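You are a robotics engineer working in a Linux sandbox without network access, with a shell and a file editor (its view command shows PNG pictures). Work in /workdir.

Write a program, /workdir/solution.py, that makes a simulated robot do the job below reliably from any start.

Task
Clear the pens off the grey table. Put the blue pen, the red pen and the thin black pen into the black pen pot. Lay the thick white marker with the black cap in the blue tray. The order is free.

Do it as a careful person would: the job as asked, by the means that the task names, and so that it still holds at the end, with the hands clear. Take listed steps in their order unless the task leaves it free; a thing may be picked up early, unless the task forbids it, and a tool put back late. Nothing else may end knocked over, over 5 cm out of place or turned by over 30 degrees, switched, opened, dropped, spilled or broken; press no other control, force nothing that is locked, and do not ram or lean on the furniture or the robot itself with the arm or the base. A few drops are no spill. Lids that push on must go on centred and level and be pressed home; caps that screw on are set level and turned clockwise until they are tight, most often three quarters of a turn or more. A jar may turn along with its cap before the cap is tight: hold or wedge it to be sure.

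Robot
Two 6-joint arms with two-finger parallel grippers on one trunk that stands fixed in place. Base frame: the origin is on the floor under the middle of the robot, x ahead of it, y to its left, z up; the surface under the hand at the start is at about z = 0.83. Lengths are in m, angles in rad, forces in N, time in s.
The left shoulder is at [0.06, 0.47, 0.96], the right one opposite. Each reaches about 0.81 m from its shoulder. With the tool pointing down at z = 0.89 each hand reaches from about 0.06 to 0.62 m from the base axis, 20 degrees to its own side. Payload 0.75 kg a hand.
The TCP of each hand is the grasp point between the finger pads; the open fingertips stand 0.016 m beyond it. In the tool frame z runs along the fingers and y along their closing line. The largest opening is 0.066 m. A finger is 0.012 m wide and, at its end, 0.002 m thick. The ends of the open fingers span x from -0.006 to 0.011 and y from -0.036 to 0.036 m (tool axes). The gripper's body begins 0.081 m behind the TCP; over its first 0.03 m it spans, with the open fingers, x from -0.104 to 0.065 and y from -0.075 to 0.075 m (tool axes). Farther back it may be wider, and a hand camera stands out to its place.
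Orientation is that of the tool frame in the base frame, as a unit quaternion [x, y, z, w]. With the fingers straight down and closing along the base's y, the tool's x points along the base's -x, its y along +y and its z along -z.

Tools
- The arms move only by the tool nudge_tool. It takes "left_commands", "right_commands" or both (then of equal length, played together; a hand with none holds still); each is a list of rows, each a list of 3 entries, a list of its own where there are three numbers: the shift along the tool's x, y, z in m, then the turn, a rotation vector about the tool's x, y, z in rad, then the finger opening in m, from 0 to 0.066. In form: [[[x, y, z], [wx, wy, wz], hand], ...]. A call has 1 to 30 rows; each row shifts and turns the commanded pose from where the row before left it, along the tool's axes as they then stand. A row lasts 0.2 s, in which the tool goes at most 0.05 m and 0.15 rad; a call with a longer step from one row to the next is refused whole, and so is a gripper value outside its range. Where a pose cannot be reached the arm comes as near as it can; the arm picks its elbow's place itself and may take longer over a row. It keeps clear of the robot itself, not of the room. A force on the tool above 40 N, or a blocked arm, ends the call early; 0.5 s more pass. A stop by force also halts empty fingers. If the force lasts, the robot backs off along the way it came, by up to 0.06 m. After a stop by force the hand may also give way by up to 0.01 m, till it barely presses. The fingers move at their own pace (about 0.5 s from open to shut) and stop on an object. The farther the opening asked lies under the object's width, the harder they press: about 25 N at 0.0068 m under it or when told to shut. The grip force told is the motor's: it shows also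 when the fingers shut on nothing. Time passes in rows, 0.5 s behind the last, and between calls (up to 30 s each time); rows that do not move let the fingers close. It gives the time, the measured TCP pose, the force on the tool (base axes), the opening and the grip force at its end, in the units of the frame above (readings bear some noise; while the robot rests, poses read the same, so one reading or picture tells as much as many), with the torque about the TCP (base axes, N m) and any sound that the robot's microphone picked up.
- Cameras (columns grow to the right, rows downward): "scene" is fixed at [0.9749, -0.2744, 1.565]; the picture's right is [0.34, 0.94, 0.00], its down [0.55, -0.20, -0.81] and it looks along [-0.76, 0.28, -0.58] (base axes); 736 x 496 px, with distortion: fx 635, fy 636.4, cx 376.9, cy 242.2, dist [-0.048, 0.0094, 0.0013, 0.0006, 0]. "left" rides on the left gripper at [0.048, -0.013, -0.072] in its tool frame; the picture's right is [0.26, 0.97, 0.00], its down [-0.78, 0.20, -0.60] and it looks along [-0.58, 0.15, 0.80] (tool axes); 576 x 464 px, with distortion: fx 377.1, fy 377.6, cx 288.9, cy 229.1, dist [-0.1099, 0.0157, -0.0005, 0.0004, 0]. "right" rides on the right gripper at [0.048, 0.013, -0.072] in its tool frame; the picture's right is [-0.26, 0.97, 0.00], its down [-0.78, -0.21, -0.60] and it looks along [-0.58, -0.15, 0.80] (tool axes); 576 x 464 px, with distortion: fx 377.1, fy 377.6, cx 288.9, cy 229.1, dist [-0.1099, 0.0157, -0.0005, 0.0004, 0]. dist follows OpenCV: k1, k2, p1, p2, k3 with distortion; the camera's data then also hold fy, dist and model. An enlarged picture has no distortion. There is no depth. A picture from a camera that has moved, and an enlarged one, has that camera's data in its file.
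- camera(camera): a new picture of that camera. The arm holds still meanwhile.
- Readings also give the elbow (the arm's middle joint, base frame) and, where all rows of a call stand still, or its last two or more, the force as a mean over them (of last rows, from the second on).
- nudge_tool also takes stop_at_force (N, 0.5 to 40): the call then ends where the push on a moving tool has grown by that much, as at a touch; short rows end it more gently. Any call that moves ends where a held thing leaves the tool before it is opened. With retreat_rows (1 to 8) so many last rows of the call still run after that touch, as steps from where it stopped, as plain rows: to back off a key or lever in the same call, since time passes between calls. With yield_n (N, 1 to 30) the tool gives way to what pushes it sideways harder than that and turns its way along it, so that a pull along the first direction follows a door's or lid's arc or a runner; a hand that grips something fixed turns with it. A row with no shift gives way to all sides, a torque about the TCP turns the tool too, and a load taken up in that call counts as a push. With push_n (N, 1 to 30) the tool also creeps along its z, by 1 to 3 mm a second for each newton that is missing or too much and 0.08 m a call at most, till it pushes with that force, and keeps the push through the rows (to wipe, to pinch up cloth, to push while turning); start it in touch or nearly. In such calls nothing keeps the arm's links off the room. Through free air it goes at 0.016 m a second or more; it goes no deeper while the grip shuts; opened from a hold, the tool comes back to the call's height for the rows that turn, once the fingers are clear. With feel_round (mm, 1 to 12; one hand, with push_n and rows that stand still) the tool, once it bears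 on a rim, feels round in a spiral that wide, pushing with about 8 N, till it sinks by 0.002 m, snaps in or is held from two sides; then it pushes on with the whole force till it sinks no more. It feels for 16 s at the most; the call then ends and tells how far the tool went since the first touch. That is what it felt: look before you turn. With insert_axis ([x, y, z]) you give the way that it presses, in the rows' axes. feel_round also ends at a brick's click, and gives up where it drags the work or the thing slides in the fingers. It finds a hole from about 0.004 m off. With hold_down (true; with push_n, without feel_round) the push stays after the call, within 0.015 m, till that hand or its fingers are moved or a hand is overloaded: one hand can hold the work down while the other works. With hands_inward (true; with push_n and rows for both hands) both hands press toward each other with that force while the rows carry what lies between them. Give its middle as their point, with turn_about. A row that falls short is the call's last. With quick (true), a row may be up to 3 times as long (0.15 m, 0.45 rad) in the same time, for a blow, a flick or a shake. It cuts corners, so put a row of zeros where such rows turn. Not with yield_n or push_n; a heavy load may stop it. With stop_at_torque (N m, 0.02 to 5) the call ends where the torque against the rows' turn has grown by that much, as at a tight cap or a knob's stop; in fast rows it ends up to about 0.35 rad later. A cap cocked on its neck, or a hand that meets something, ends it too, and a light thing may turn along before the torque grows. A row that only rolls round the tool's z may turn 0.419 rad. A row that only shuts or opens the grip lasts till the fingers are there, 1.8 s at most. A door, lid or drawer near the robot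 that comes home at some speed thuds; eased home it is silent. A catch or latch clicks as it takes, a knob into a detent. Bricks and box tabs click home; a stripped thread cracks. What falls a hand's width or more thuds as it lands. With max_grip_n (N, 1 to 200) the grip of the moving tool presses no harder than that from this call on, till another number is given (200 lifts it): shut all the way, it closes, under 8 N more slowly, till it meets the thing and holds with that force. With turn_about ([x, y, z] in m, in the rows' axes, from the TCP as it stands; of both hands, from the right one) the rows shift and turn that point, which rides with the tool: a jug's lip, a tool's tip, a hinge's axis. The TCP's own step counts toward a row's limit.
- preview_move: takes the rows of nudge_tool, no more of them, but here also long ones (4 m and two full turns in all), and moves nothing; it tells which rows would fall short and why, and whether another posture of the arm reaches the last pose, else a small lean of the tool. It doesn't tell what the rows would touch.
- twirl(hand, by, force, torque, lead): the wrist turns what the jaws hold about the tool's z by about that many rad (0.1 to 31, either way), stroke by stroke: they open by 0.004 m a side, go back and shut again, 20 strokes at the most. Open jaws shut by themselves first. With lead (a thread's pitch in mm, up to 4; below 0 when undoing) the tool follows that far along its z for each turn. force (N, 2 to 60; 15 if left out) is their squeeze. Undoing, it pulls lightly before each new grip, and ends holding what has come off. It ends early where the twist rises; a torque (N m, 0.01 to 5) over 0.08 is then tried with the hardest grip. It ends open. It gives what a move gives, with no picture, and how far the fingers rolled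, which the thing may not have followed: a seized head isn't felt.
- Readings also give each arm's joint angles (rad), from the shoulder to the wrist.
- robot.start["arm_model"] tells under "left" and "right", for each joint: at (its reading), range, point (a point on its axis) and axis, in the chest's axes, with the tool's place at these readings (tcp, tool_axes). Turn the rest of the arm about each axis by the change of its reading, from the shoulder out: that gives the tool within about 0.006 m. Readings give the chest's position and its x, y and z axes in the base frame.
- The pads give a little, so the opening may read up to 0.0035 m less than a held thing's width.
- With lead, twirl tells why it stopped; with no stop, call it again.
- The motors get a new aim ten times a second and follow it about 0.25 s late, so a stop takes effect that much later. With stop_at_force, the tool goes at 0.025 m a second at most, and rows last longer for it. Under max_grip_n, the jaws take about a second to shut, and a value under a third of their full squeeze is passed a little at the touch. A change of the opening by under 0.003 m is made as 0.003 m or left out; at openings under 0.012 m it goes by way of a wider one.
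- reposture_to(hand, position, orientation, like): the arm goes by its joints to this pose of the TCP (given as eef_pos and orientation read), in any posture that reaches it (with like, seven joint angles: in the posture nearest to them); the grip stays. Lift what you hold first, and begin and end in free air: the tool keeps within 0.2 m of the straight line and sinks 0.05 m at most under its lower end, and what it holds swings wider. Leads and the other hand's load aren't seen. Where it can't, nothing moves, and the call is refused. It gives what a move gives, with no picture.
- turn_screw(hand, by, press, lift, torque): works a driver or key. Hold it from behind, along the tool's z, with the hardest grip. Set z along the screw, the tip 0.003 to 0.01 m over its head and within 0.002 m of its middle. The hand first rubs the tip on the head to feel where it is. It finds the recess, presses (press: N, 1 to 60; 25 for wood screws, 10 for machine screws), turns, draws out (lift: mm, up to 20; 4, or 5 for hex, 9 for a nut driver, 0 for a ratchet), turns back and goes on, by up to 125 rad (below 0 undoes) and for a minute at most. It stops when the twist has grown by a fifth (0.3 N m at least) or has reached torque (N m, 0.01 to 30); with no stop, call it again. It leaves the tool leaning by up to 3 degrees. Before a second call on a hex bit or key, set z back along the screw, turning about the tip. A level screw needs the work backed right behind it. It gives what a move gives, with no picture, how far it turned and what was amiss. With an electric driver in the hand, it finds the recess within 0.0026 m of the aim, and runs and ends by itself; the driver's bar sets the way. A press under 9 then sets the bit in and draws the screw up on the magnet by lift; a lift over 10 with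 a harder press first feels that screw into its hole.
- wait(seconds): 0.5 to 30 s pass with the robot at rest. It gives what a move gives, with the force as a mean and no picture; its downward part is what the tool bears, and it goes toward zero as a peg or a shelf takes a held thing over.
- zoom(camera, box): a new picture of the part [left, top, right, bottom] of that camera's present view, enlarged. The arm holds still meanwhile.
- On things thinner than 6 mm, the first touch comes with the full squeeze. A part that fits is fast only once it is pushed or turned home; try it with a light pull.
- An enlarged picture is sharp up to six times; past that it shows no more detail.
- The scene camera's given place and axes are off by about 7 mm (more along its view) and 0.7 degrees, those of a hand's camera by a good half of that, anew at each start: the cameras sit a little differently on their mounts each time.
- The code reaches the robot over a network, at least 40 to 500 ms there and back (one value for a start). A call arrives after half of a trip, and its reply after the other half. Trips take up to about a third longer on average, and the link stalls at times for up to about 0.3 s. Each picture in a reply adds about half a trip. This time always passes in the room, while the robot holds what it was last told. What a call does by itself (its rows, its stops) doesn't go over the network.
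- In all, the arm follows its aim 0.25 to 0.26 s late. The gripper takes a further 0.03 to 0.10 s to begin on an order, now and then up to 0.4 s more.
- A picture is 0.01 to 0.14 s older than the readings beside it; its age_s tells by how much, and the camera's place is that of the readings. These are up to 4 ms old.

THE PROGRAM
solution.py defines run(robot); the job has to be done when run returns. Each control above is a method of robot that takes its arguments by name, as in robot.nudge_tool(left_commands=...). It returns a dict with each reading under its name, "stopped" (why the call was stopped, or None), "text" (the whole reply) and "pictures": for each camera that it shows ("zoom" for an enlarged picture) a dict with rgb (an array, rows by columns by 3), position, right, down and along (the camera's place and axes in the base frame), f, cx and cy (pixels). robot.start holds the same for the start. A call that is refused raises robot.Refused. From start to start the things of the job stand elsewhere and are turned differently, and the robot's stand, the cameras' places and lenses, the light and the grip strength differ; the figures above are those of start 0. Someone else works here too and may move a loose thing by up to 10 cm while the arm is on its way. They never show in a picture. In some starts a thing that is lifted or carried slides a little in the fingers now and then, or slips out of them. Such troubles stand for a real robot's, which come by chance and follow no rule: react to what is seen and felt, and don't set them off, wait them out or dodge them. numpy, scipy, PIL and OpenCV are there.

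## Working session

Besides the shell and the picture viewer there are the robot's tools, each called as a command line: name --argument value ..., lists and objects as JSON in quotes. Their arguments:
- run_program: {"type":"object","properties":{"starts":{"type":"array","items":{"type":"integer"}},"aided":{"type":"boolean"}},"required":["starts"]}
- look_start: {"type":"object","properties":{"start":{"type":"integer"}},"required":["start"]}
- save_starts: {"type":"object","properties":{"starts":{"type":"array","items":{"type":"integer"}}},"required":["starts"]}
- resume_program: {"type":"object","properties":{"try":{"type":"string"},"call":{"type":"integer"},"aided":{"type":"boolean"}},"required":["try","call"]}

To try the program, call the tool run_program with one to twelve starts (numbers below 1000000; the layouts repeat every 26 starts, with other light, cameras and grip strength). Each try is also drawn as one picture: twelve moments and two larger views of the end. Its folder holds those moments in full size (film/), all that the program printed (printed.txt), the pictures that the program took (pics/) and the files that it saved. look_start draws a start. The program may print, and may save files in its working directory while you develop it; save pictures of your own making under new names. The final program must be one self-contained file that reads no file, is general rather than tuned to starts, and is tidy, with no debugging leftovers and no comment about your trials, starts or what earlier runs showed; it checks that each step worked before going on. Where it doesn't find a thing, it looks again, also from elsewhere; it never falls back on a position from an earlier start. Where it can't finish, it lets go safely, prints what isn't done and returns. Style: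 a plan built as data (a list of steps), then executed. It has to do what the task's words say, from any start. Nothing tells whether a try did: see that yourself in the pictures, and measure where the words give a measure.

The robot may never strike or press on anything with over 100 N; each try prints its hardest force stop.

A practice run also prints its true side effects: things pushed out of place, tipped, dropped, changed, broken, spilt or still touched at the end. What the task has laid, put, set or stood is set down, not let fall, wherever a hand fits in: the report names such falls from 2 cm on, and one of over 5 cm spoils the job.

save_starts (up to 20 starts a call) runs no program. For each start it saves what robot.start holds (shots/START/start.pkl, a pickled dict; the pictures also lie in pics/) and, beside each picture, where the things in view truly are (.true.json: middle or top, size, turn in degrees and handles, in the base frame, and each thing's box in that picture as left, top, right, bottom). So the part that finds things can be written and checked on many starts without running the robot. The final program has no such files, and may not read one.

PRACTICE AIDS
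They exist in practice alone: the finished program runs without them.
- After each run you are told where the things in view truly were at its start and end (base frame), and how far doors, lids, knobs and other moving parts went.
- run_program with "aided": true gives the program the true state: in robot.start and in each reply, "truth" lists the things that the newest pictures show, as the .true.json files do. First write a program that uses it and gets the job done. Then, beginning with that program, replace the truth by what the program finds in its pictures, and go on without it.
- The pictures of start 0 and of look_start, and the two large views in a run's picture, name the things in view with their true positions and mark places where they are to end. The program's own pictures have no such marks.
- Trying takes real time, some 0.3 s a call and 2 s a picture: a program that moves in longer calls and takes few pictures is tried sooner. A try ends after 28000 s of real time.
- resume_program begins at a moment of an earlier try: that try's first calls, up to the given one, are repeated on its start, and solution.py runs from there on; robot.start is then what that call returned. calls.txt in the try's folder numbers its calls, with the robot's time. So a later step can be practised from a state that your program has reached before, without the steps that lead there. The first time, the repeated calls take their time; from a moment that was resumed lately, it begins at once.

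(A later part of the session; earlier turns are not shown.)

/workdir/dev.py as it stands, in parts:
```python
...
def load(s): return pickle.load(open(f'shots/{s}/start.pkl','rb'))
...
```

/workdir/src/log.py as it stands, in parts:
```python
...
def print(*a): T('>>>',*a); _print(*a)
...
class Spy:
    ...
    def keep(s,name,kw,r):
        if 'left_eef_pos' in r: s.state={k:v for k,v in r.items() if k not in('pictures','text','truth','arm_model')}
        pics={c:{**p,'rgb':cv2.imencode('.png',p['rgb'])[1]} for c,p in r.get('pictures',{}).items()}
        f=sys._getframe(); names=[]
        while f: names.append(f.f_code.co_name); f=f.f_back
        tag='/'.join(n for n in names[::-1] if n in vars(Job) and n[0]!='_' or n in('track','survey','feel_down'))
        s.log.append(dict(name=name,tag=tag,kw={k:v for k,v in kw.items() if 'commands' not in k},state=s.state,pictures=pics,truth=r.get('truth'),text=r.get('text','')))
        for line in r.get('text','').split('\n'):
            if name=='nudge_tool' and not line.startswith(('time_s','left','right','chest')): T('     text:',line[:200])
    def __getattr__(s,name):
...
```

```bash
cd /workdir; cut -c1-200 runs/008_start0/trace.txt
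```

```text
[  3   6.8] survey scene | mark [361, -87, 839] 24 0.79 | red  [384, 13, 835] 25 0.83 | blue [211, 371, 835] -74 0.85 | blac [416, 308, 835] 94 0.59 | pot [251, 178, 830] tray [298, -298] edge 183
[  4   6.8] survey scene | mark [361, -87, 839] 24 0.79 | red  [384, 13, 835] 25 0.82 | blue [211, 371, 835] -74 0.86 | blac [413, 325, 835] 97 0.59 | pot [251, 178, 830] tray [298, -298] edge 183
[  4   6.8] choose_grasp right az 24 tilt 15 roll 0 reach 0 open 48
[  6  19.4] survey right | mark [360, -95, 834] 26 0.83 | red  [387, 7, 830] 27 0.52 | pot [251, 178, 830] tray [298, -298] edge 183
[  6  19.4] calibrate [0, -9, 0]
[  6  19.4] choose_grasp right az 26 tilt 15 roll 0 reach 0 open 48
[  9  25.9] track mark [367, -102, 839] 25 0.66 moved [7, -6, 5] reach 10 aside -10 below 33
[ 16  32.9] feel_down dz -2.0 lag 13.3 F [1.7, 1.5, 16.4]
[ 18  33.9] track mark [372, -103, 839] 25 0.64 moved [6, -1, 0] reach 3 aside -4 below -1
[ 19  35.5] set_fingers 0 -> 15.6 F [2.4, 1.6, 1.4]
[ 30  48.2] feel_down dz 1.2 lag 9.2 F [-0.8, -1.7, 18.9]
[ 31  49.2] let_go at [299, -308, 856] lag 4.4 [-3.4, -1.5, 2.4] pot [251, 170, 830]
[ 32  50.3] set_fingers 48 -> 47.3 F [-5.8, -2.6, 2.7]
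[ 36  56.2] survey scene | mark [276, -309, 839] 77 0.86 | red  [383, 4, 835] 25 0.83 | blue [211, 363, 835] -74 0.85 | blac [416, 300, 835] 94 0.59 | pot [251, 169, 830] tray [288, -307] edge 185
[ 37  56.2] survey scene | mark [276, -308, 839] 77 0.86 | red  [383, 4, 835] 25 0.83 | blue [211, 363, 835] -74 0.85 | blac [416, 300, 835] 94 0.58 | pot [250, 170, 829] tray [289, -307] edge 186
[ 37  56.2] choose_grasp left az 106 tilt 15 roll 0 reach 43 open 40
[ 39  69.0] survey left | blue [224, 351, 835] -74 0.91 | pot [250, 170, 829] tray [289, -307] edge 186
[ 39  69.0] calibrate [13, -20, 0]
[ 39  69.0] choose_grasp left az 106 tilt 15 roll 0 reach 43 open 40
[ 42  74.5] track blue [225, 352, 836] -74 0.89 moved [1, 0, 1] reach 55 aside 1 below 34
[ 49  81.7] feel_down dz -0.5 lag 9.6 F [-0.6, 0.4, 27.4]
[ 51  82.6] track blue [225, 351, 837] -74 0.86 moved [0, 0, 1] reach 42 aside 0 below -1
[ 52  84.1]      text: stops so far: 1, the hardest at 40 N
[ 52  84.1]      text: stopped in row 1 (left hand): the force on the tool passed its limit at 40 N (the readings are from after the stop); the commanded pose is now the measured one
[ 52  84.1] >>> Could not put the blue pen into the pen pot: the left arm was halted: stopped in row 1 (left hand): the force on the tool passed its limit at 40 N (the readings are from after the stop
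[ 53  86.4]      text: stops so far: 1, the hardest at 40 N
[ 54  90.6]      text: stops so far: 1, the hardest at 40 N
[ 55  90.6] survey scene | mark [290, -320, 839] 77 0.86 | red  [397, -8, 835] 25 0.83 | blac [429, 288, 835] 94 0.59 | pot [264, 158, 830] tray [302, -319] edge 199
[ 55  90.6] choose_grasp left az 274 tilt 35 roll 0 reach 43 open 40
[ 56  98.2]      text: heard: thud
[ 56  98.2]      text: stops so far: 1, the hardest at 40 N
[ 57  98.2] survey left | red  [398, -4, 834] 29 0.84 | blac [421, 286, 833] -84 0.77 | pot [264, 158, 830] tray [302, -319] edge 199
[ 57  98.2] calibrate [5, -22, 0]
[ 57  98.2] choose_grasp left az -84 tilt 35 roll 0 reach 43 open 40
[ 58 103.4]      text: stops so far: 1, the hardest at 40 N
[ 59 104.8]      text: stops so far: 1, the hardest at 40 N
[ 60 104.8] track blac [421, 284, 837] -84 0.64 moved [0, -2, 4] reach 62 aside 0 below 27
[ 61 106.2]      text: stops so far: 1, the hardest at 40 N
[ 62 107.1]      text: stops so far: 1, the hardest at 40 N
[ 63 108.0]      text: stops so far: 1, the hardest at 40 N
[ 64 109.0]      text: stops so far: 1, the hardest at 40 N
[ 65 109.9]      text: stops so far: 1, the hardest at 40 N
[ 66 110.8]      text: stops so far: 1, the hardest at 40 N
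[ 66 110.8] feel_down dz -1.2 lag 7.1 F [-3.7, 3.3, 13.0]
[ 67 111.8]      text: stops so far: 1, the hardest at 40 N
[ 68 111.8] track blac [420, 296, 836] -84 0.41 moved [-1, 12, -1] reach 29 aside -2 below 2
[ 69 113.6]      text: stops so far: 1, the hardest at 40 N
[ 69 113.6] set_fingers 0 -> 8.3 F [-1.6, 1.2, 4.9]
[ 70 115.1]      text: stops so far: 1, the hardest at 40 N
[ 71 121.9]      text: stops so far: 1, the hardest at 40 N
[ 72 124.7]      text: stops so far: 1, the hardest at 40 N
[ 73 128.9]      text: stops so far: 1, the hardest at 40 N
[ 77 132.7]      text: stops so far: 1, the hardest at 40 N
[ 79 132.7] fit_hanging_pen 1 views, expected [260, 155, 974] off [-4, -11, -2]
[ 80 135.2]      text: stops so far: 1, the hardest at 40 N
[ 81 136.5]      text: stops so far: 1, the hardest at 40 N
[ 82 137.8]      text: stops so far: 1, the hardest at 40 N
[ 83 139.2]      text: stops so far: 1, the hardest at 40 N
[ 84 140.5]      text: stops so far: 1, the hardest at 40 N
[ 85 141.7]      text: stops so far: 1, the hardest at 40 N
[ 86 142.6]      text: stops so far: 1, the hardest at 40 N
[ 87 143.6]      text: stops so far: 1, the hardest at 40 N
[ 88 144.6]      text: stops so far: 1, the hardest at 40 N
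[ 89 145.5]      text: stops so far: 1, the hardest at 40 N
[ 90 146.5]      text: stops so far: 1, the hardest at 40 N
[ 91 147.4]      text: stops so far: 1, the hardest at 40 N
[ 91 147.4] let_go at [259, 165, 944] lag 11.8 [3.0, -1.8, 12.9] pot [256, 156, 830]
[ 92 149.0]      text: stops so far: 1, the hardest at 40 N
[ 92 149.0] set_fingers 26 -> 26.3 F [-0.6, -4.8, 0.9]
[ 93 150.5]      text: stops so far: 1, the hardest at 40 N
[ 94 151.7]      text: stops so far: 1, the hardest at 40 N
[ 96 151.7] leaning_pen_score 0.88
[ 97 158.8]      text: stops so far: 1, the hardest at 40 N
[ 98 163.2]      text: stops so far: 1, the hardest at 40 N
[ 99 163.2] survey scene | mark [282, -322, 839] 77 0.86 | red  [389, -10, 835] 25 0.83 | blue [307, 499, 835] 178 0.77 | pot [260, 156, 833] tray [294, -321] edge 192
[ 99 163.2] choose_grasp left az 25 tilt 35 roll -10 reach 43 open 40
[100 171.1]      text: stops so far: 1, the hardest at 40 N
[101 171.1] survey left | red  [398, 6, 837] 28 0.89 | pot [260, 156, 833] tray [294, -321] edge 192
[101 171.1] calibrate [14, -6, 0]
[101 171.1] choose_grasp left az 28 tilt 35 roll -10 reach 43 open 40
[102 175.8]      text: stops so far: 1, the hardest at 40 N
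[103 177.2]      text: stops so far: 1, the hardest at 40 N
[104 177.2] track red  [399, 4, 837] 27 0.79 moved [1, -2, 0] reach 61 aside -6 below 29
[105 178.6]      text: stops so far: 1, the hardest at 40 N
[106 179.6]      text: stops so far: 1, the hardest at 40 N
[107 180.5]      text: stops so far: 1, the hardest at 40 N
[108 181.4]      text: stops so far: 1, the hardest at 40 N
[108 181.4] feel_down dz 5.6 lag 4.0 F [-5.6, 9.0, 6.9]
[109 182.3]      text: stops so far: 1, the hardest at 40 N
[110 182.3] track red  [398, 3, 838] 26 0.77 moved [-1, -1, 0] reach 41 aside 2 below 5
[111 184.0]      text: stops so far: 1, the hardest at 40 N
[111 184.0] set_fingers 0 -> 11.4 F [-3.0, 7.7, 4.0]
[112 185.3]      text: stops so far: 1, the hardest at 40 N
[113 192.2]      text: stops so far: 1, the hardest at 40 N
[114 193.4]      text: stops so far: 1, the hardest at 40 N
[115 197.5]      text: stops so far: 1, the hardest at 40 N
[119 201.3]      text: stops so far: 1, the hardest at 40 N
[121 201.3] fit_hanging_pen 2 views, expected [271, 174, 971] off [8, 5, 4]
[122 203.4]      text: stops so far: 1, the hardest at 40 N
[123 204.8]      text: stops so far: 1, the hardest at 40 N
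[124 206.1]      text: stops so far: 1, the hardest at 40 N
[125 207.4]      text: stops so far: 1, the hardest at 40 N
[126 208.8]      text: stops so far: 1, the hardest at 40 N
[127 209.9]      text: stops so far: 1, the hardest at 40 N
[128 210.8]      text: stops so far: 1, the hardest at 40 N
[129 211.8]      text: stops so far: 1, the hardest at 40 N
[130 212.8]      text: stops so far: 1, the hardest at 40 N
[131 213.7]      text: stops so far: 1, the hardest at 40 N
[132 214.6]      text: stops so far: 1, the hardest at 40 N
[133 215.6]      text: stops so far: 1, the hardest at 40 N
[133 215.6] let_go at [260, 163, 951] lag 10.3 [0.6, 2.7, 10.2] pot [269, 172, 833]
[134 217.6]      text: stops so far: 1, the hardest at 40 N
[134 217.6] set_fingers 26 -> 26.5 F [0.9, 2.8, -1.8]
[135 219.1]      text: stops so far: 1, the hardest at 40 N
[136 220.3]      text: stops so far: 1, the hardest at 40 N
[138 220.3] leaning_pen_score 0.46
[138 220.3] leaning_pen_score 0.99
[139 227.4]      text: stops so far: 1, the hardest at 40 N
[140 231.6]      text: stops so far: 1, the hardest at 40 N
[141 231.6] survey scene | mark [291, -306, 839] 77 0.86 | blue [316, 515, 835] 178 0.77 | pot [266, 171, 830] tray [303, -305] edge 200
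[142 231.6] survey scene | mark [291, -306, 839] 77 0.86 | blue [316, 515, 835] 178 0.77 | pot [269, 171, 833] tray [303, -305] edge 200
[142 231.6] choose_grasp left az 358 tilt 15 roll 0 reach 43 open 40
[143 239.5]      text: stops so far: 1, the hardest at 40 N
[144 239.5] survey left | blue [312, 494, 831] 177 0.88 | pot [269, 171, 833] tray [303, -305] edge 200
[144 239.5] calibrate [10, -27, 0]
[144 239.5] choose_grasp left az 357 tilt 15 roll 0 reach 33 open 40
[145 242.5]      text: stops so far: 1, the hardest at 40 N
[146 243.9]      text: stops so far: 1, the hardest at 40 N
[147 243.9] track blue [315, 492, 832] 178 0.81 moved [3, -2, 0] reach 45 aside -2 below 33
[148 245.3]      text: stops so far: 1, the hardest at 40 N
[149 246.3]      text: stops so far: 1, the hardest at 40 N
[150 247.3]      text: stops so far: 1, the hardest at 40 N
[151 248.3]      text: stops so far: 1, the hardest at 40 N
[152 249.3]      text: stops so far: 1, the hardest at 40 N
[153 250.2]      text: stops so far: 1, the hardest at 40 N
[153 250.2] feel_down dz 0.4 lag 7.1 F [-12.8, 2.7, 36.8]
[154 251.7]      text: stops so far: 1, the hardest at 40 N
[155 251.7] track blue [314, 493, 833] 178 0.82 moved [0, 0, 2] reach 33 aside 1 below -1
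[156 253.4]      text: stops so far: 1, the hardest at 40 N
[156 253.4] set_fingers 0 -> 8.6 F [-0.1, -1.9, -3.3]
[157 254.9]      text: stops so far: 1, the hardest at 40 N
[158 261.3]      text: stops so far: 1, the hardest at 40 N
[159 265.5]      text: stops so far: 1, the hardest at 40 N
[163 269.2]      text: stops so far: 1, the hardest at 40 N
[165 269.2] fit_hanging_pen 1 views, expected [267, 153, 984] off [-6, -11, -1]
[166 271.4]      text: stops so far: 1, the hardest at 40 N
[167 272.9]      text: stops so far: 1, the hardest at 40 N
[168 274.3]      text: stops so far: 1, the hardest at 40 N
[169 275.6]      text: stops so far: 1, the hardest at 40 N
[170 276.9]      text: stops so far: 1, the hardest at 40 N
[171 278.1]      text: stops so far: 1, the hardest at 40 N
[172 279.1]      text: stops so far: 1, the hardest at 40 N
[173 280.1]      text: stops so far: 1, the hardest at 40 N
[174 281.0]      text: stops so far: 1, the hardest at 40 N
[175 282.0]      text: stops so far: 1, the hardest at 40 N
[176 282.9]      text: stops so far: 1, the hardest at 40 N
[176 282.9] let_go at [266, 158, 938] lag 11.7 [2.6, -4.0, 8.6] pot [265, 151, 833]
[177 284.4]      text: stops so far: 1, the hardest at 40 N
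[177 284.4] set_fingers 26 -> 25.6 F [-1.1, -2.5, -1.0]
[178 286.0]      text: stops so far: 1, the hardest at 40 N
[179 287.1]      text: stops so far: 1, the hardest at 40 N
[181 287.1] leaning_pen_score 0.97
[182 294.3]      text: stops so far: 1, the hardest at 40 N
[183 298.5]      text: stops so far: 1, the hardest at 40 N
[184 298.5] survey scene | mark [287, -327, 839] 77 0.86 | pot [264, 150, 833] tray [299, -326] edge 195
[184 298.5] >>> Done.
[184 298.5] end
```

View /workdir/runs/008_start0/film.png

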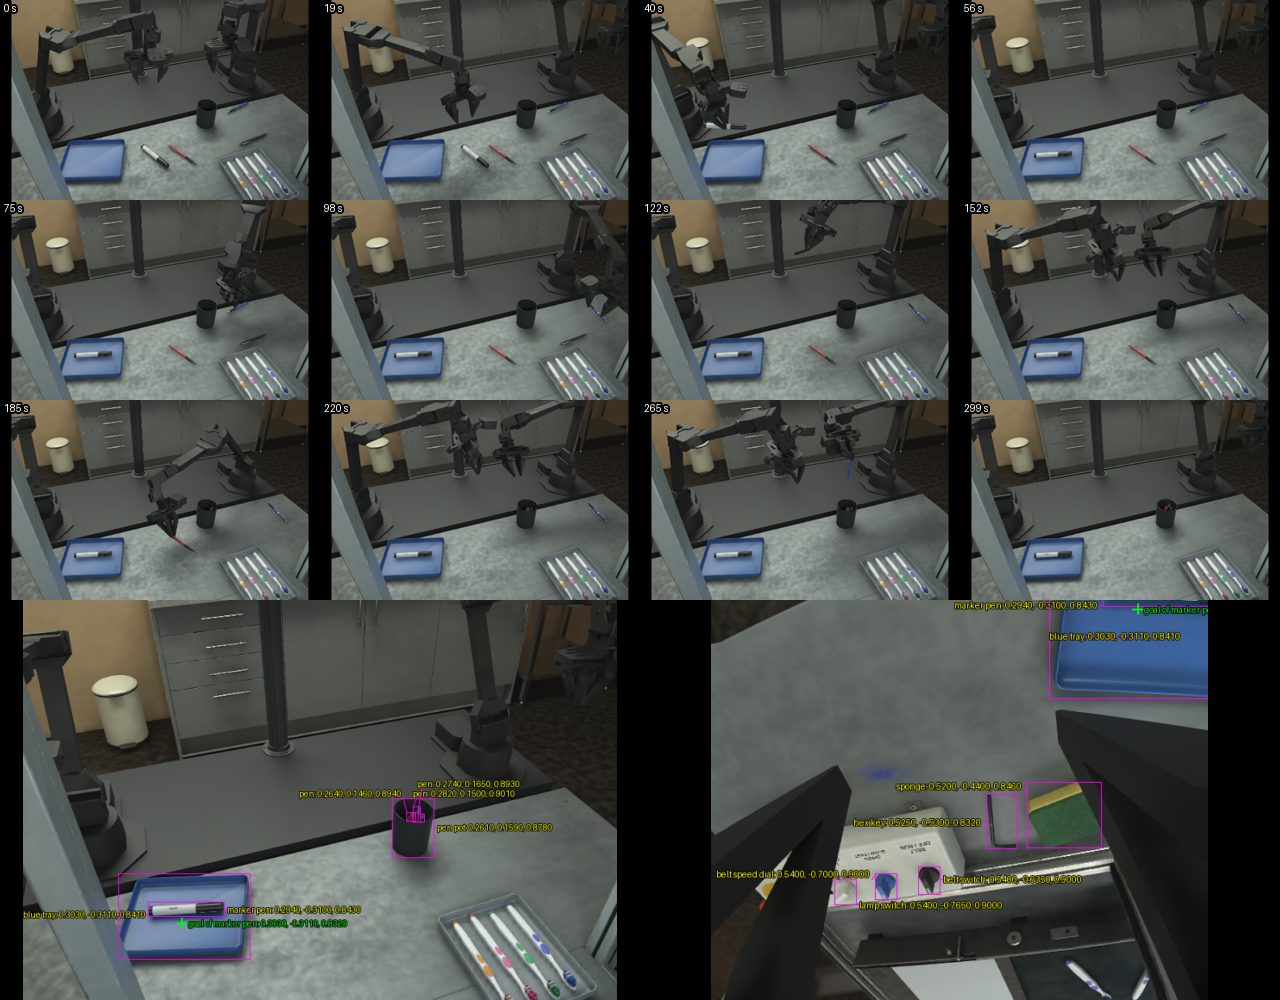

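```bash
cd /workdir && sed -i "s/not line.startswith(('time_s',/not line.startswith(('stops so','time_s',/" src/log.py && cat > touch.py <<'EOF'
import sys,glob,pickle,numpy as np
for d in sorted(glob.glob(f'runs/{int(sys.argv[1]):03d}_*')):
    L=pickle.load(open(d+'/log.pkl','rb')); i=0
    while i<len(L):
        if 'feel_down' in L[i]['tag']:
            j=i
            while 'feel_down' in L[j]['tag']: j+=1
            h=min(('left','right'),key=lambda h:L[i]['state'][h+'_eef_pos'][2]); E=[e for e in L[i-1:j+3] if e['name']=='nudge_tool']
            p=L[j]['state'][h+'_eef_pos']; z0=L[j-1]['state'][h+'_eef_pos'][2]
            print(d[-3:],i,h[0],'r%.2f'%np.hypot(p[0]-.06,abs(p[1]-(.47 if h=='left' else -.47))),' '.join(('%.1f/%.0f' if 'feel' in e['tag'] else '(%.1f/%.0f)')%((e['state'][h+'_eef_pos'][2]-z0)*1000,e['state'][h+'_wrist_force'][2]) for e in E))
            i=j
        i+=1
EOF
python3 touch.py 8; grep -v "stops so" runs/008_start10/trace.txt | cut -c1-170 | grep -v "survey scene"
```

```text
rt0 12 r r0.48 (10.2/6) 7.6/7 5.2/6 1.4/5 0.2/10 0.0/16 (0.3/0) (0.0/1)
rt0 28 r r0.29 (6.9/7) 3.4/9 0.4/10 0.0/19 (0.2/2) (-0.1/3) (8.5/-11)
rt0 45 l r0.24 (8.7/7) 6.2/7 3.7/8 1.1/7 0.1/15 0.0/27 (0.0/13) (0.0/3)
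rt0 63 l r0.39 (8.8/4) 5.0/5 2.1/6 0.0/7 0.0/13 (-0.1/6) (-0.2/5)
rt0 107 l r0.57 (1.4/3) 0.7/4 0.0/7 (0.0/4) (0.0/4)
rt0 150 l r0.22 (7.9/9) 4.2/8 2.1/9 0.3/14 0.0/37 (0.3/-11) (0.2/-3)
t10 20 r r0.57 (13.1/5) 9.5/5 7.4/5 5.3/5 2.6/5 0.1/7 0.0/9 (-0.1/4) (-0.1/4)
t10 66 l r0.43 (5.9/5) 2.2/5 0.0/7 0.0/8 (-0.1/7) (-0.4/4)
t10 110 l r0.43 (7.0/5) 3.4/6 0.9/6 0.0/10 0.0/14 (0.0/8) (-0.8/8)
t10 155 r r0.49 (14.3/7) 10.0/5 7.6/6 4.0/6 1.7/5 0.0/11 0.0/13 (0.0/1) (-0.3/-0)
t10 172 r r0.28 (13.3/7) 9.3/8 5.2/9 2.0/7 0.3/16 0.0/22 (0.0/6) (0.1/3) (9.4/-12)
[  4   7.1] choose_grasp right az 130 tilt 15 roll 0 reach 0 open 48
[  6  20.5] survey right | mark [387, -230, 833] 131 0.85 | pot [318, 6, 833] tray [313, -434] edge 222
[  6  20.5] calibrate [27, -10, 0]
[  6  20.5] choose_grasp right az 131 tilt 15 roll 0 reach 0 open 48
[  9  26.1] track LOST
[  9  26.1] >>> Could not lay the marker in the blue tray: the marker is no longer in front of the fingers.
[ 12  33.4] choose_grasp right az 72 tilt 35 roll 0 reach 43 open 40
[ 14  42.0] survey right | red  [465, -12, 832] 75 0.77 | blac [425, 189, 843] 73 0.49 | pot [344, -4, 834] tray [340, -444] edge 249
[ 14  42.0] calibrate [27, -11, 0]
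[ 14  42.0] choose_grasp right az 75 tilt 35 roll 0 reach 43 open 40
[ 17  48.7] track red  [451, -11, 831] 76 0.74 moved [-13, 1, -1] reach 62 aside 11 below 28
[ 25  56.5] feel_down dz -1.5 lag 10.0 F [-2.4, -3.3, 8.9]
[ 27  57.4] track red  [451, -8, 830] 76 0.64 moved [0, 3, 0] reach 40 aside 2 below -1
[ 28  59.0] set_fingers 0 -> 9.7 F [0.1, 0.6, 4.4]
[ 37  73.3] fit_hanging_pen 2 views, expected [349, -2, 962] off [11, -10, 0]
[ 49  87.3] let_go at [329, 4, 958] lag 4.5 [1.0, 0.8, 2.5] pot [345, -4, 834]
[ 50  88.4] set_fingers 26 -> 25.7 F [-1.2, -6.3, 2.3]
[ 54  91.3] leaning_pen_score 1.00
[ 54  91.3] leaning_pen_score 1.00
[ 58 103.8] choose_grasp left az -149 tilt 35 roll 0 reach 43 open 40
[ 60 112.8] survey left | blue [309, 128, 840] -147 0.86 | pot [343, -4, 832] tray [340, -444] edge 249
[ 60 112.8] calibrate [20, -5, 0]
[ 60 112.8] choose_grasp left az -147 tilt 35 roll 0 reach 43 open 40
[ 63 118.3] track blue [312, 125, 842] -146 0.66 moved [3, -3, 2] reach 59 aside 1 below 32
[ 68 123.4] feel_down dz 2.6 lag 9.3 F [3.1, -2.2, 8.4]
[ 70 124.3] track blue [315, 128, 841] -148 0.65 moved [3, 2, -1] reach 37 aside 2 below 3
[ 71 125.9] set_fingers 0 -> 10.9 F [0.3, 0.3, 4.4]
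[ 81 143.3] fit_hanging_pen 2 views, expected [341, 0, 964] off [-13, -6, 10]
[ 93 157.5] let_go at [343, 11, 941] lag 3.4 [0.5, -1.2, 2.4] pot [336, 2, 832]
[ 94 158.7] set_fingers 26 -> 25.7 F [0.0, 0.4, 1.9]
[ 98 161.6] leaning_pen_score 1.00
[ 98 161.6] leaning_pen_score 1.00
[102 173.7] choose_grasp left az 248 tilt 35 roll 0 reach 43 open 40
[104 180.3] survey left | blac [425, 246, 837] 72 0.81 | pot [343, 1, 838] tray [333, -438] edge 243
[104 180.3] calibrate [16, -10, 0]
[104 180.3] choose_grasp left az 252 tilt 35 roll 0 reach 43 open 40
[107 184.8] track blac [429, 244, 841] 71 0.77 moved [5, -2, 4] reach 59 aside 4 below 29
[113 190.9] feel_down dz 2.7 lag 10.6 F [-0.2, 3.9, 14.3]
[115 191.8] track blac [430, 246, 840] 72 0.80 moved [1, 2, -1] reach 39 aside -1 below 4
[116 193.3] set_fingers 0 -> 8.2 F [-3.2, 2.7, 7.7]
[125 206.9] fit_hanging_pen 2 views, expected [344, -9, 963] off [-12, -18, 12]
[137 221.1] let_go at [344, 18, 942] lag 4.2 [-0.7, 5.4, 0.8] pot [338, -5, 838]
[138 222.4] set_fingers 26 -> 26.1 F [1.5, 1.3, 0.2]
[142 225.3] leaning_pen_score 0.58
[142 225.3] leaning_pen_score 0.96
[147 237.5] choose_grasp right az 111 tilt 15 roll 0 reach 0 open 48
[149 246.8] survey right | mark [482, -233, 832] 111 0.82 | pot [332, -3, 832] tray [329, -444] edge 238
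[149 246.8] calibrate [23, -8, 0]
[149 246.8] choose_grasp right az 111 tilt 15 roll 0 reach 0 open 48
[152 250.8] track mark [481, -231, 837] 111 0.60 moved [-1, 2, 5] reach 7 aside 0 below 31
[160 258.8] feel_down dz -5.2 lag 10.4 F [7.3, 1.1, 13.4]
[162 259.7] track mark [480, -227, 836] 112 0.61 moved [-1, 4, -1] reach 3 aside 1 below -5
[163 261.8] set_fingers 0 -> 15.6 F [-1.8, -0.4, -0.1]
[176 276.2] feel_down dz -4.4 lag 7.6 F [-3.3, -1.8, 21.8]
[177 277.1] let_go at [339, -448, 850] lag 2.6 [1.4, -0.2, 5.6] pot [339, -1, 832]
[178 278.2] set_fingers 48 -> 47.2 F [2.5, 0.0, 3.4]
[183 283.9] >>> Done.
[183 283.9] end
```

```bash
cd /workdir && cat > ins.py <<'EOF'
import sys,glob,pickle,numpy as np
for d in sorted(glob.glob(f'runs/{int(sys.argv[1]):03d}_*')):
    L=pickle.load(open(d+'/log.pkl','rb'))
    for i,e in enumerate(L):
        if e['tag'].endswith('stand_in_pot/let_go'):
            j=i
            while L[j]['name']=='nudge_tool': j-=1
            h=min(('left','right'),key=lambda h:e['state'][h+'_eef_pos'][2]); z0=L[i-1]['state'][h+'_eef_pos'][2]
            T=[t for x in L[j-1:j+1] for t in (x['truth'] or []) if t['name']=='pen' and t['centre'][2]>.97]
            tip=T[0]['foot_top_z'][0]-L[j]['state'][h+'_eef_pos'][2] if T else np.nan
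            print(d[-3:],i,h[0],' '.join('%.0f/%.0f'%((x['state'][h+'_eef_pos'][2]+tip-.833)*1000,x['state'][h+'_wrist_force'][2]) for x in L[j:i+1]))
EOF
python3 ins.py 8
```

```text
rt0 92 l 133/5 128/4 107/6 87/7 62/7 36/6 22/6 12/7 6/6 1/8 -0/14 -1/21 -1/13 -1/1
rt0 134 l 136/5 138/-6 114/6 89/7 64/6 40/7 25/6 14/6 8/6 2/7 1/13 0/17 0/10 0/-2
rt0 177 l 151/7 143/1 113/7 88/5 62/6 37/5 22/6 11/5 7/5 1/7 1/15 1/9 1/-1
t10 50 r 120/6 126/-7 114/5 90/5 72/6 51/6 36/6 26/7 20/7 14/6 8/6 3/6 2/2 1/2
t10 94 l 138/6 138/5 110/4 92/4 78/7 54/6 39/7 28/6 22/6 16/7 10/6 4/6 3/2 3/2
t10 138 l 142/5 144/6 116/4 96/4 80/6 58/7 43/6 34/7 27/5 21/7 15/5 9/6 8/1 8/0
```

```bash
cd /workdir && cat build.sh && wc -l src/*.py && cat src/a_base.py src/b_arm.py src/c_drive.py
```

```text
#!/bin/bash
cd /workdir
cat src/a_base.py src/b_arm.py src/c_drive.py src/d_see.py src/e_table.py src/f_plan.py src/g_job.py > tmp/final.py
if [ "$1" = final ]; then cp tmp/final.py solution.py; else cat tmp/final.py src/log.py > solution.py; fi
python3 -c "import ast;ast.parse(open('solution.py').read())" && wc -l solution.py
   68 src/a_base.py
   90 src/b_arm.py
  137 src/c_drive.py
  414 src/d_see.py
  127 src/e_table.py
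  114 src/f_plan.py
  341 src/g_job.py
   57 src/log.py
  112 src/x_aided.py
 1460 total
"""Put the three pens into the pen pot and lay the marker in the blue tray.

Things are found by fitting their known shapes to the pictures: first in the scene camera's, then
from close by in a hand camera's. Heights are settled by touch. A pen is taken near one end with
slanted fingers, turned upright and stood in the pot while the other hand's camera watches.
"""
from collections import Counter, deque
from dataclasses import dataclass
from itertools import product
from typing import Callable

import cv2
import numpy as np
from scipy.spatial.transform import Rotation

# ---------------------------------------------------------------- dimensions (m) and small helpers

TABLE_Z, TABLE_DEPTH = 0.83, 0.4
POT_RADIUS, POT_HEIGHT, POT_FLOOR = 0.039, 0.095, 0.003
TRAY_LENGTH, TRAY_WIDTH, TRAY_HEIGHT, TRAY_FLOOR = 0.215, 0.17, 0.022, 0.002
PEN_LENGTH, PEN_RADIUS = 0.142, 0.005
MARKER_LENGTH, MARKER_RADIUS = 0.135, 0.009
FULL_OPENING = 0.066
UP = np.array([0.0, 0.0, 1.0])
DEGREE = np.pi / 180


def spin(vector):
    return cv2.Rodrigues(np.asarray(vector, float))[0]


def spin_of(matrix):
    return Rotation.from_matrix(matrix).as_rotvec()


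def heading(angles):
    """The level unit vector of each angle."""
    return np.stack([np.cos(angles), np.sin(angles), np.zeros_like(angles)], -1)


def circle(count):
    return heading(np.arange(count) * 2 * np.pi / count)


def bearing(vector):
    return np.arctan2(vector[1], vector[0])


def length(vector):
    return float(np.linalg.norm(vector))


def unit(vectors):
    return vectors / np.linalg.norm(vectors, axis=-1, keepdims=True)


def at_height(point, z):
    return np.array([point[0], point[1], z])


def shortfall(value, wanted):
    """A cost that is 0 from the wanted value up and 1 at nothing."""
    return max(0.0, 1 - value / wanted) ** 2


class Trouble(Exception):
    """A step did not go as it should."""


# ---------------------------------------------------------------- arm geometry

SHOULDER = {"left": np.array([0.06, 0.47, 0.96]), "right": np.array([0.06, -0.47, 0.96])}
UPPER_ARM, FOREARM, HAND = np.array([0.06, 0.0, 0.3]), 0.3, 0.2
LONGEST_REACH = 0.596
WRIST_TO_TOOL = np.array([[0.0, 0.0, 1.0], [0.0, 1.0, 0.0], [-1.0, 0.0, 0.0]])
# Waist, shoulder, elbow, forearm roll, wrist bend and hand roll. The wrist stays bent to
# one side, so that no path between two postures crosses its singularity.
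JOINT_LOW = np.array([-2.0, -1.7, 0.1, -2.6, 0.3, -2.92])
JOINT_HIGH = np.array([2.0, 1.17, 2.95, 2.6, 2.1, 2.92])
# Balls (x, y, z, radius) in the tool frame; a finger's y counts from its pad.
FINGER_BALLS = np.array([[0.002, 0.001, 0.009, 0.007], [0.002, 0.008, -0.015, 0.014],
                         [0.0, 0.018, -0.048, 0.024], [0.0, 0.018, -0.075, 0.025]])
BODY_BALLS = np.array([[0.0, -0.055, -0.1, 0.025], [0.0, 0.0, -0.1, 0.03], [0.0, 0.055, -0.1, 0.025],
                       [0.048, 0.0, -0.088, 0.024], [-0.045, 0.0, -0.108, 0.03],
                       [-0.08, 0.0, -0.108, 0.032], [0.0, 0.0, -0.15, 0.04], [0.0, 0.0, -0.2, 0.045]])


def tool_axes(azimuth, tilt):
    """The tool with its camera facing the azimuth and its fingers tilted from down toward it."""
    return spin(UP * azimuth) @ spin([0, -tilt, 0]) @ np.diag([-1.0, 1.0, -1.0])


def forward(side, joints):
    """TCP, tool axes and elbow of a posture."""
    waist, shoulder, elbow, roll, bend, twist = joints
    plane = spin(UP * waist)
    elbow_at = SHOULDER[side] + plane @ spin([0, shoulder, 0]) @ UPPER_ARM
    forearm = plane @ spin([0, shoulder + elbow - np.pi / 2, 0])
    axes = forearm @ spin([roll, 0, 0]) @ spin([0, bend, 0]) @ spin([twist, 0, 0]) @ WRIST_TO_TOOL
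    return elbow_at + FOREARM * forearm[:, 0] + HAND * axes[:, 2], axes, elbow_at


def inverse(side, tcp, axes, slack=0.0):
    """The posture for a pose, or None if it lies beyond the limits."""
    wrist = tcp - HAND * axes[:, 2] - SHOULDER[side]
    span, upper = length(wrist), length(UPPER_ARM)
    if not 0.12 < span <= LONGEST_REACH + min(slack, 0.009):
        return None
    rise = np.arcsin(wrist[2] / span)
    at_shoulder = np.arccos((upper ** 2 + span ** 2 - FOREARM ** 2) / (2 * upper * span))
    at_wrist = np.arccos((FOREARM ** 2 + span ** 2 - upper ** 2) / (2 * FOREARM * span))
    shoulder = np.arctan2(UPPER_ARM[2], UPPER_ARM[0]) - rise - at_shoulder
    pitch = at_wrist - rise
    rest = (spin(UP * bearing(wrist)) @ spin([0, pitch, 0])).T @ axes @ WRIST_TO_TOOL.T
    joints = np.array([bearing(wrist), shoulder, pitch - shoulder + np.pi / 2,
                       np.arctan2(rest[1, 0], -rest[2, 0]), np.arccos(np.clip(rest[0, 0], -1, 1)),
                       np.arctan2(rest[0, 1], rest[0, 2])])
    inside = (joints >= JOINT_LOW - slack) & (joints <= JOINT_HIGH + slack)
    return joints if inside.all() else None


def strain(side, tcp, axes):
    """How near a pose is to the arm's limits: 0 at ease, infinite out of reach."""
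    joints = inverse(side, tcp, axes)
    if joints is None:
        return np.inf
    spare = np.minimum(joints - JOINT_LOW, JOINT_HIGH - joints)[3:]
    reach = LONGEST_REACH - length(tcp - HAND * axes[:, 2] - SHOULDER[side])
    return sum(shortfall(angle, 0.35) for angle in spare) + shortfall(reach, 0.05)


def hand_balls(tcp, axes, opening, load=None):
    """Balls that cover the hand, with those of what it holds."""
    fingers = FINGER_BALLS + [0, opening / 2, 0, 0]
    balls = np.vstack([fingers, fingers * [1, -1, 1, 1], BODY_BALLS] + ([] if load is None else [load]))
    return np.column_stack([tcp + balls[:, :3] @ axes.T, balls[:, 3]])


def arm_balls(side, joints, opening, load=None):
    """The hand's balls, followed by ten for the upper arm and the forearm."""
    tcp, axes, elbow = forward(side, joints)
    wrist = tcp - HAND * axes[:, 2]
    links = [[*(a + (b - a) * share), 0.045] for a, b in ((SHOULDER[side], elbow), (elbow, wrist))
             for share in (0.2, 0.4, 0.6, 0.8, 1.0)]
    return np.vstack([hand_balls(tcp, axes, opening, load), links])


def gap_to_cylinder(balls, centre, radius, top):
    across = np.linalg.norm(balls[:, :2] - centre[:2], axis=1) - radius
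    above = balls[:, 2] - top
    outside = np.hypot(np.maximum(across, 0), np.maximum(above, 0))
    return np.min(outside + np.minimum(np.maximum(across, above), 0) - balls[:, 3])


def gap_between(balls, others):
    apart = np.linalg.norm(balls[:, None, :3] - others[None, :, :3], axis=2)
    return np.min(apart - balls[:, None, 3] - others[None, :, 3])


# ---------------------------------------------------------------- moving an arm

class Arm:
    """One arm: its readings, the pose it was last told, and moves made of rows."""

    def __init__(self, robot, side):
        self.robot, self.side = robot, side
        self.opening = FULL_OPENING
        self.load = None  # Balls in the tool frame that cover what it holds.
        self.partner = None
        self.read(robot.start)
        self.aim = (self.tcp, self.axes)

    def read(self, reply):
        self.tcp = np.array(reply[f"{self.side}_eef_pos"], float)
        self.axes = Rotation.from_quat(reply[f"{self.side}_orientation"]).as_matrix()
        self.width = reply[f"{self.side}_width"]
        mirror = -1 if self.side == "left" else 1
        angles = np.delete(np.array(reply[f"{self.side}_joint angles"], float), 2)
        self.joints = angles * [mirror, 1, 1, mirror, 1, mirror]

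    def balls(self):
        return arm_balls(self.side, self.joints, self.opening, self.load)

    def posture(self):
        """The joint angles of the pose it was last told."""
        joints = inverse(self.side, *self.aim, slack=0.25)
        return self.joints if joints is None else joints

    def lag(self):
        """How far the hand stays above where it was told to be."""
        return self.tcp[2] - self.aim[0][2]

    def follow(self, poses):
        """Play one row for each pose. Raises Trouble if the arm is stopped on the way."""
        for first in range(0, len(poses), 30):
            rows, (tcp, axes) = [], self.aim
            for next_tcp, next_axes in poses[first:first + 30]:
                rows.append([(axes.T @ (next_tcp - tcp)).tolist(),
                             spin_of(axes.T @ next_axes).tolist(), self.opening])
                tcp, axes = next_tcp, next_axes
            reply = self.robot.nudge_tool(**{f"{self.side}_commands": rows})
            self.read(reply)
            self.partner.read(reply)
            halted = reply["stopped"] or ("out of reach" if "out of reach" in reply["text"] else None)
            self.aim = (self.tcp, self.axes) if halted else (tcp, axes)
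            if halted:
                raise Trouble(f"the {self.side} arm was halted: {halted}")

    def line(self, tcp, axes=None, step=0.025):
        """Go straight to a pose."""
        from_tcp, from_axes = self.aim
        turn = np.zeros(3) if axes is None else spin_of(from_axes.T @ axes)
        count = int(max(length(tcp - from_tcp) / step, length(turn) / (4 * step))) + 1
        self.follow([(from_tcp + (tcp - from_tcp) * share, from_axes @ spin(turn * share))
                     for share in np.arange(1, count + 1) / count])

    def shift(self, vector, step=0.025):
        self.line(self.aim[0] + vector, step=step)

    def settle(self, tcp, within=0.002):
        """Take out what the soft joints leave between the TCP and the place it was sent to."""
        for _ in range(3):
            miss = tcp - self.tcp
            if not within < length(miss) < 0.03:
                break
            self.shift(0.8 * miss)

    def swing(self, postures):
        """Go through finely spaced postures in rows of a moderate length."""
        poses = [forward(self.side, joints)[:2] for joints in postures]
        kept = []
        for pose, coming in zip(poses, poses[1:]):
            tcp, axes = kept[-1] if kept else self.aim
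            if length(coming[0] - tcp) > 0.032 or length(spin_of(axes.T @ coming[1])) > 0.125:
                kept.append(pose)
        self.follow(kept + poses[-1:])

    def rise(self, height):
        self.swing(spaced([self.posture(), raised(self.posture(), height)], 0.025))

    def feel_down(self, expected, margin=0.012):
        """Step down until the hand stops following, within a margin of the TCP's expected height."""
        while self.tcp[2] > expected - margin:
            before = self.tcp[2]
            self.shift(-0.003 * UP)
            stalled = before - self.tcp[2] < 0.0008 and self.lag() > 0.003
            if stalled and self.tcp[2] < expected + margin:
                return
            if self.lag() > 0.016:
                raise Trouble("something is under the hand")

    def set_fingers(self, opening):
        self.opening = opening
        self.follow([self.aim])


def raised(joints, rise):
    """The posture with the wrist higher, drawn in as far as the reach demands."""
    tcp, axes, _ = forward("left", joints)
    wrist = tcp - HAND * axes[:, 2] - SHOULDER["left"]
    height, upper = min(wrist[2] + rise, 0.45), length(UPPER_ARM)
    span = min(np.hypot(length(wrist[:2]), height), LONGEST_REACH - 0.01)
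    slope = np.arcsin(height / span)
    shoulder = (np.arctan2(UPPER_ARM[2], UPPER_ARM[0]) - slope
                - np.arccos((upper ** 2 + span ** 2 - FOREARM ** 2) / (2 * upper * span)))
    pitch = np.arccos((FOREARM ** 2 + span ** 2 - upper ** 2) / (2 * FOREARM * span)) - slope
    return np.r_[joints[0], shoulder, max(pitch - shoulder + np.pi / 2, JOINT_LOW[2]), joints[3:]]


def spaced(stops, spacing):
    path = [stops[0]]
    for a, b in zip(stops, stops[1:]):
        count = int(np.abs(b - a).sum() / spacing) + 1
        path += [a + (b - a) * share for share in np.arange(1, count + 1) / count]
    return path


def route(start, goal, gap, wanted=0.035):
    """Postures from start to goal by the lowest way that keeps the wanted gap to all things."""
    wanted = min(wanted, gap(start) - 0.004, gap(goal) - 0.004)
    ways = [[start, goal]]
    for rise in (0.04, 0.08, 0.12, 0.18, 0.25):
        high_start, high_goal = raised(start, rise), raised(goal, rise)
        ways += [[start, raised((start + goal) / 2, rise), goal], [start, high_start, high_goal, goal],
                 [start, high_start, np.r_[high_start[:3], goal[3:]], high_goal, goal],
                 [start, high_start, np.r_[high_goal[:3], start[3:]], high_goal, goal]]
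    gaps = []
    for stops in ways:
        gaps.append(min(gap(joints) for joints in spaced(stops, 0.15)))
        if gaps[-1] >= wanted:
            break
    if max(gaps) < min(wanted, 0.005):
        raise Trouble("there is no clear way for the arm")
    return spaced(ways[int(np.argmax(gaps))], 0.025)
```

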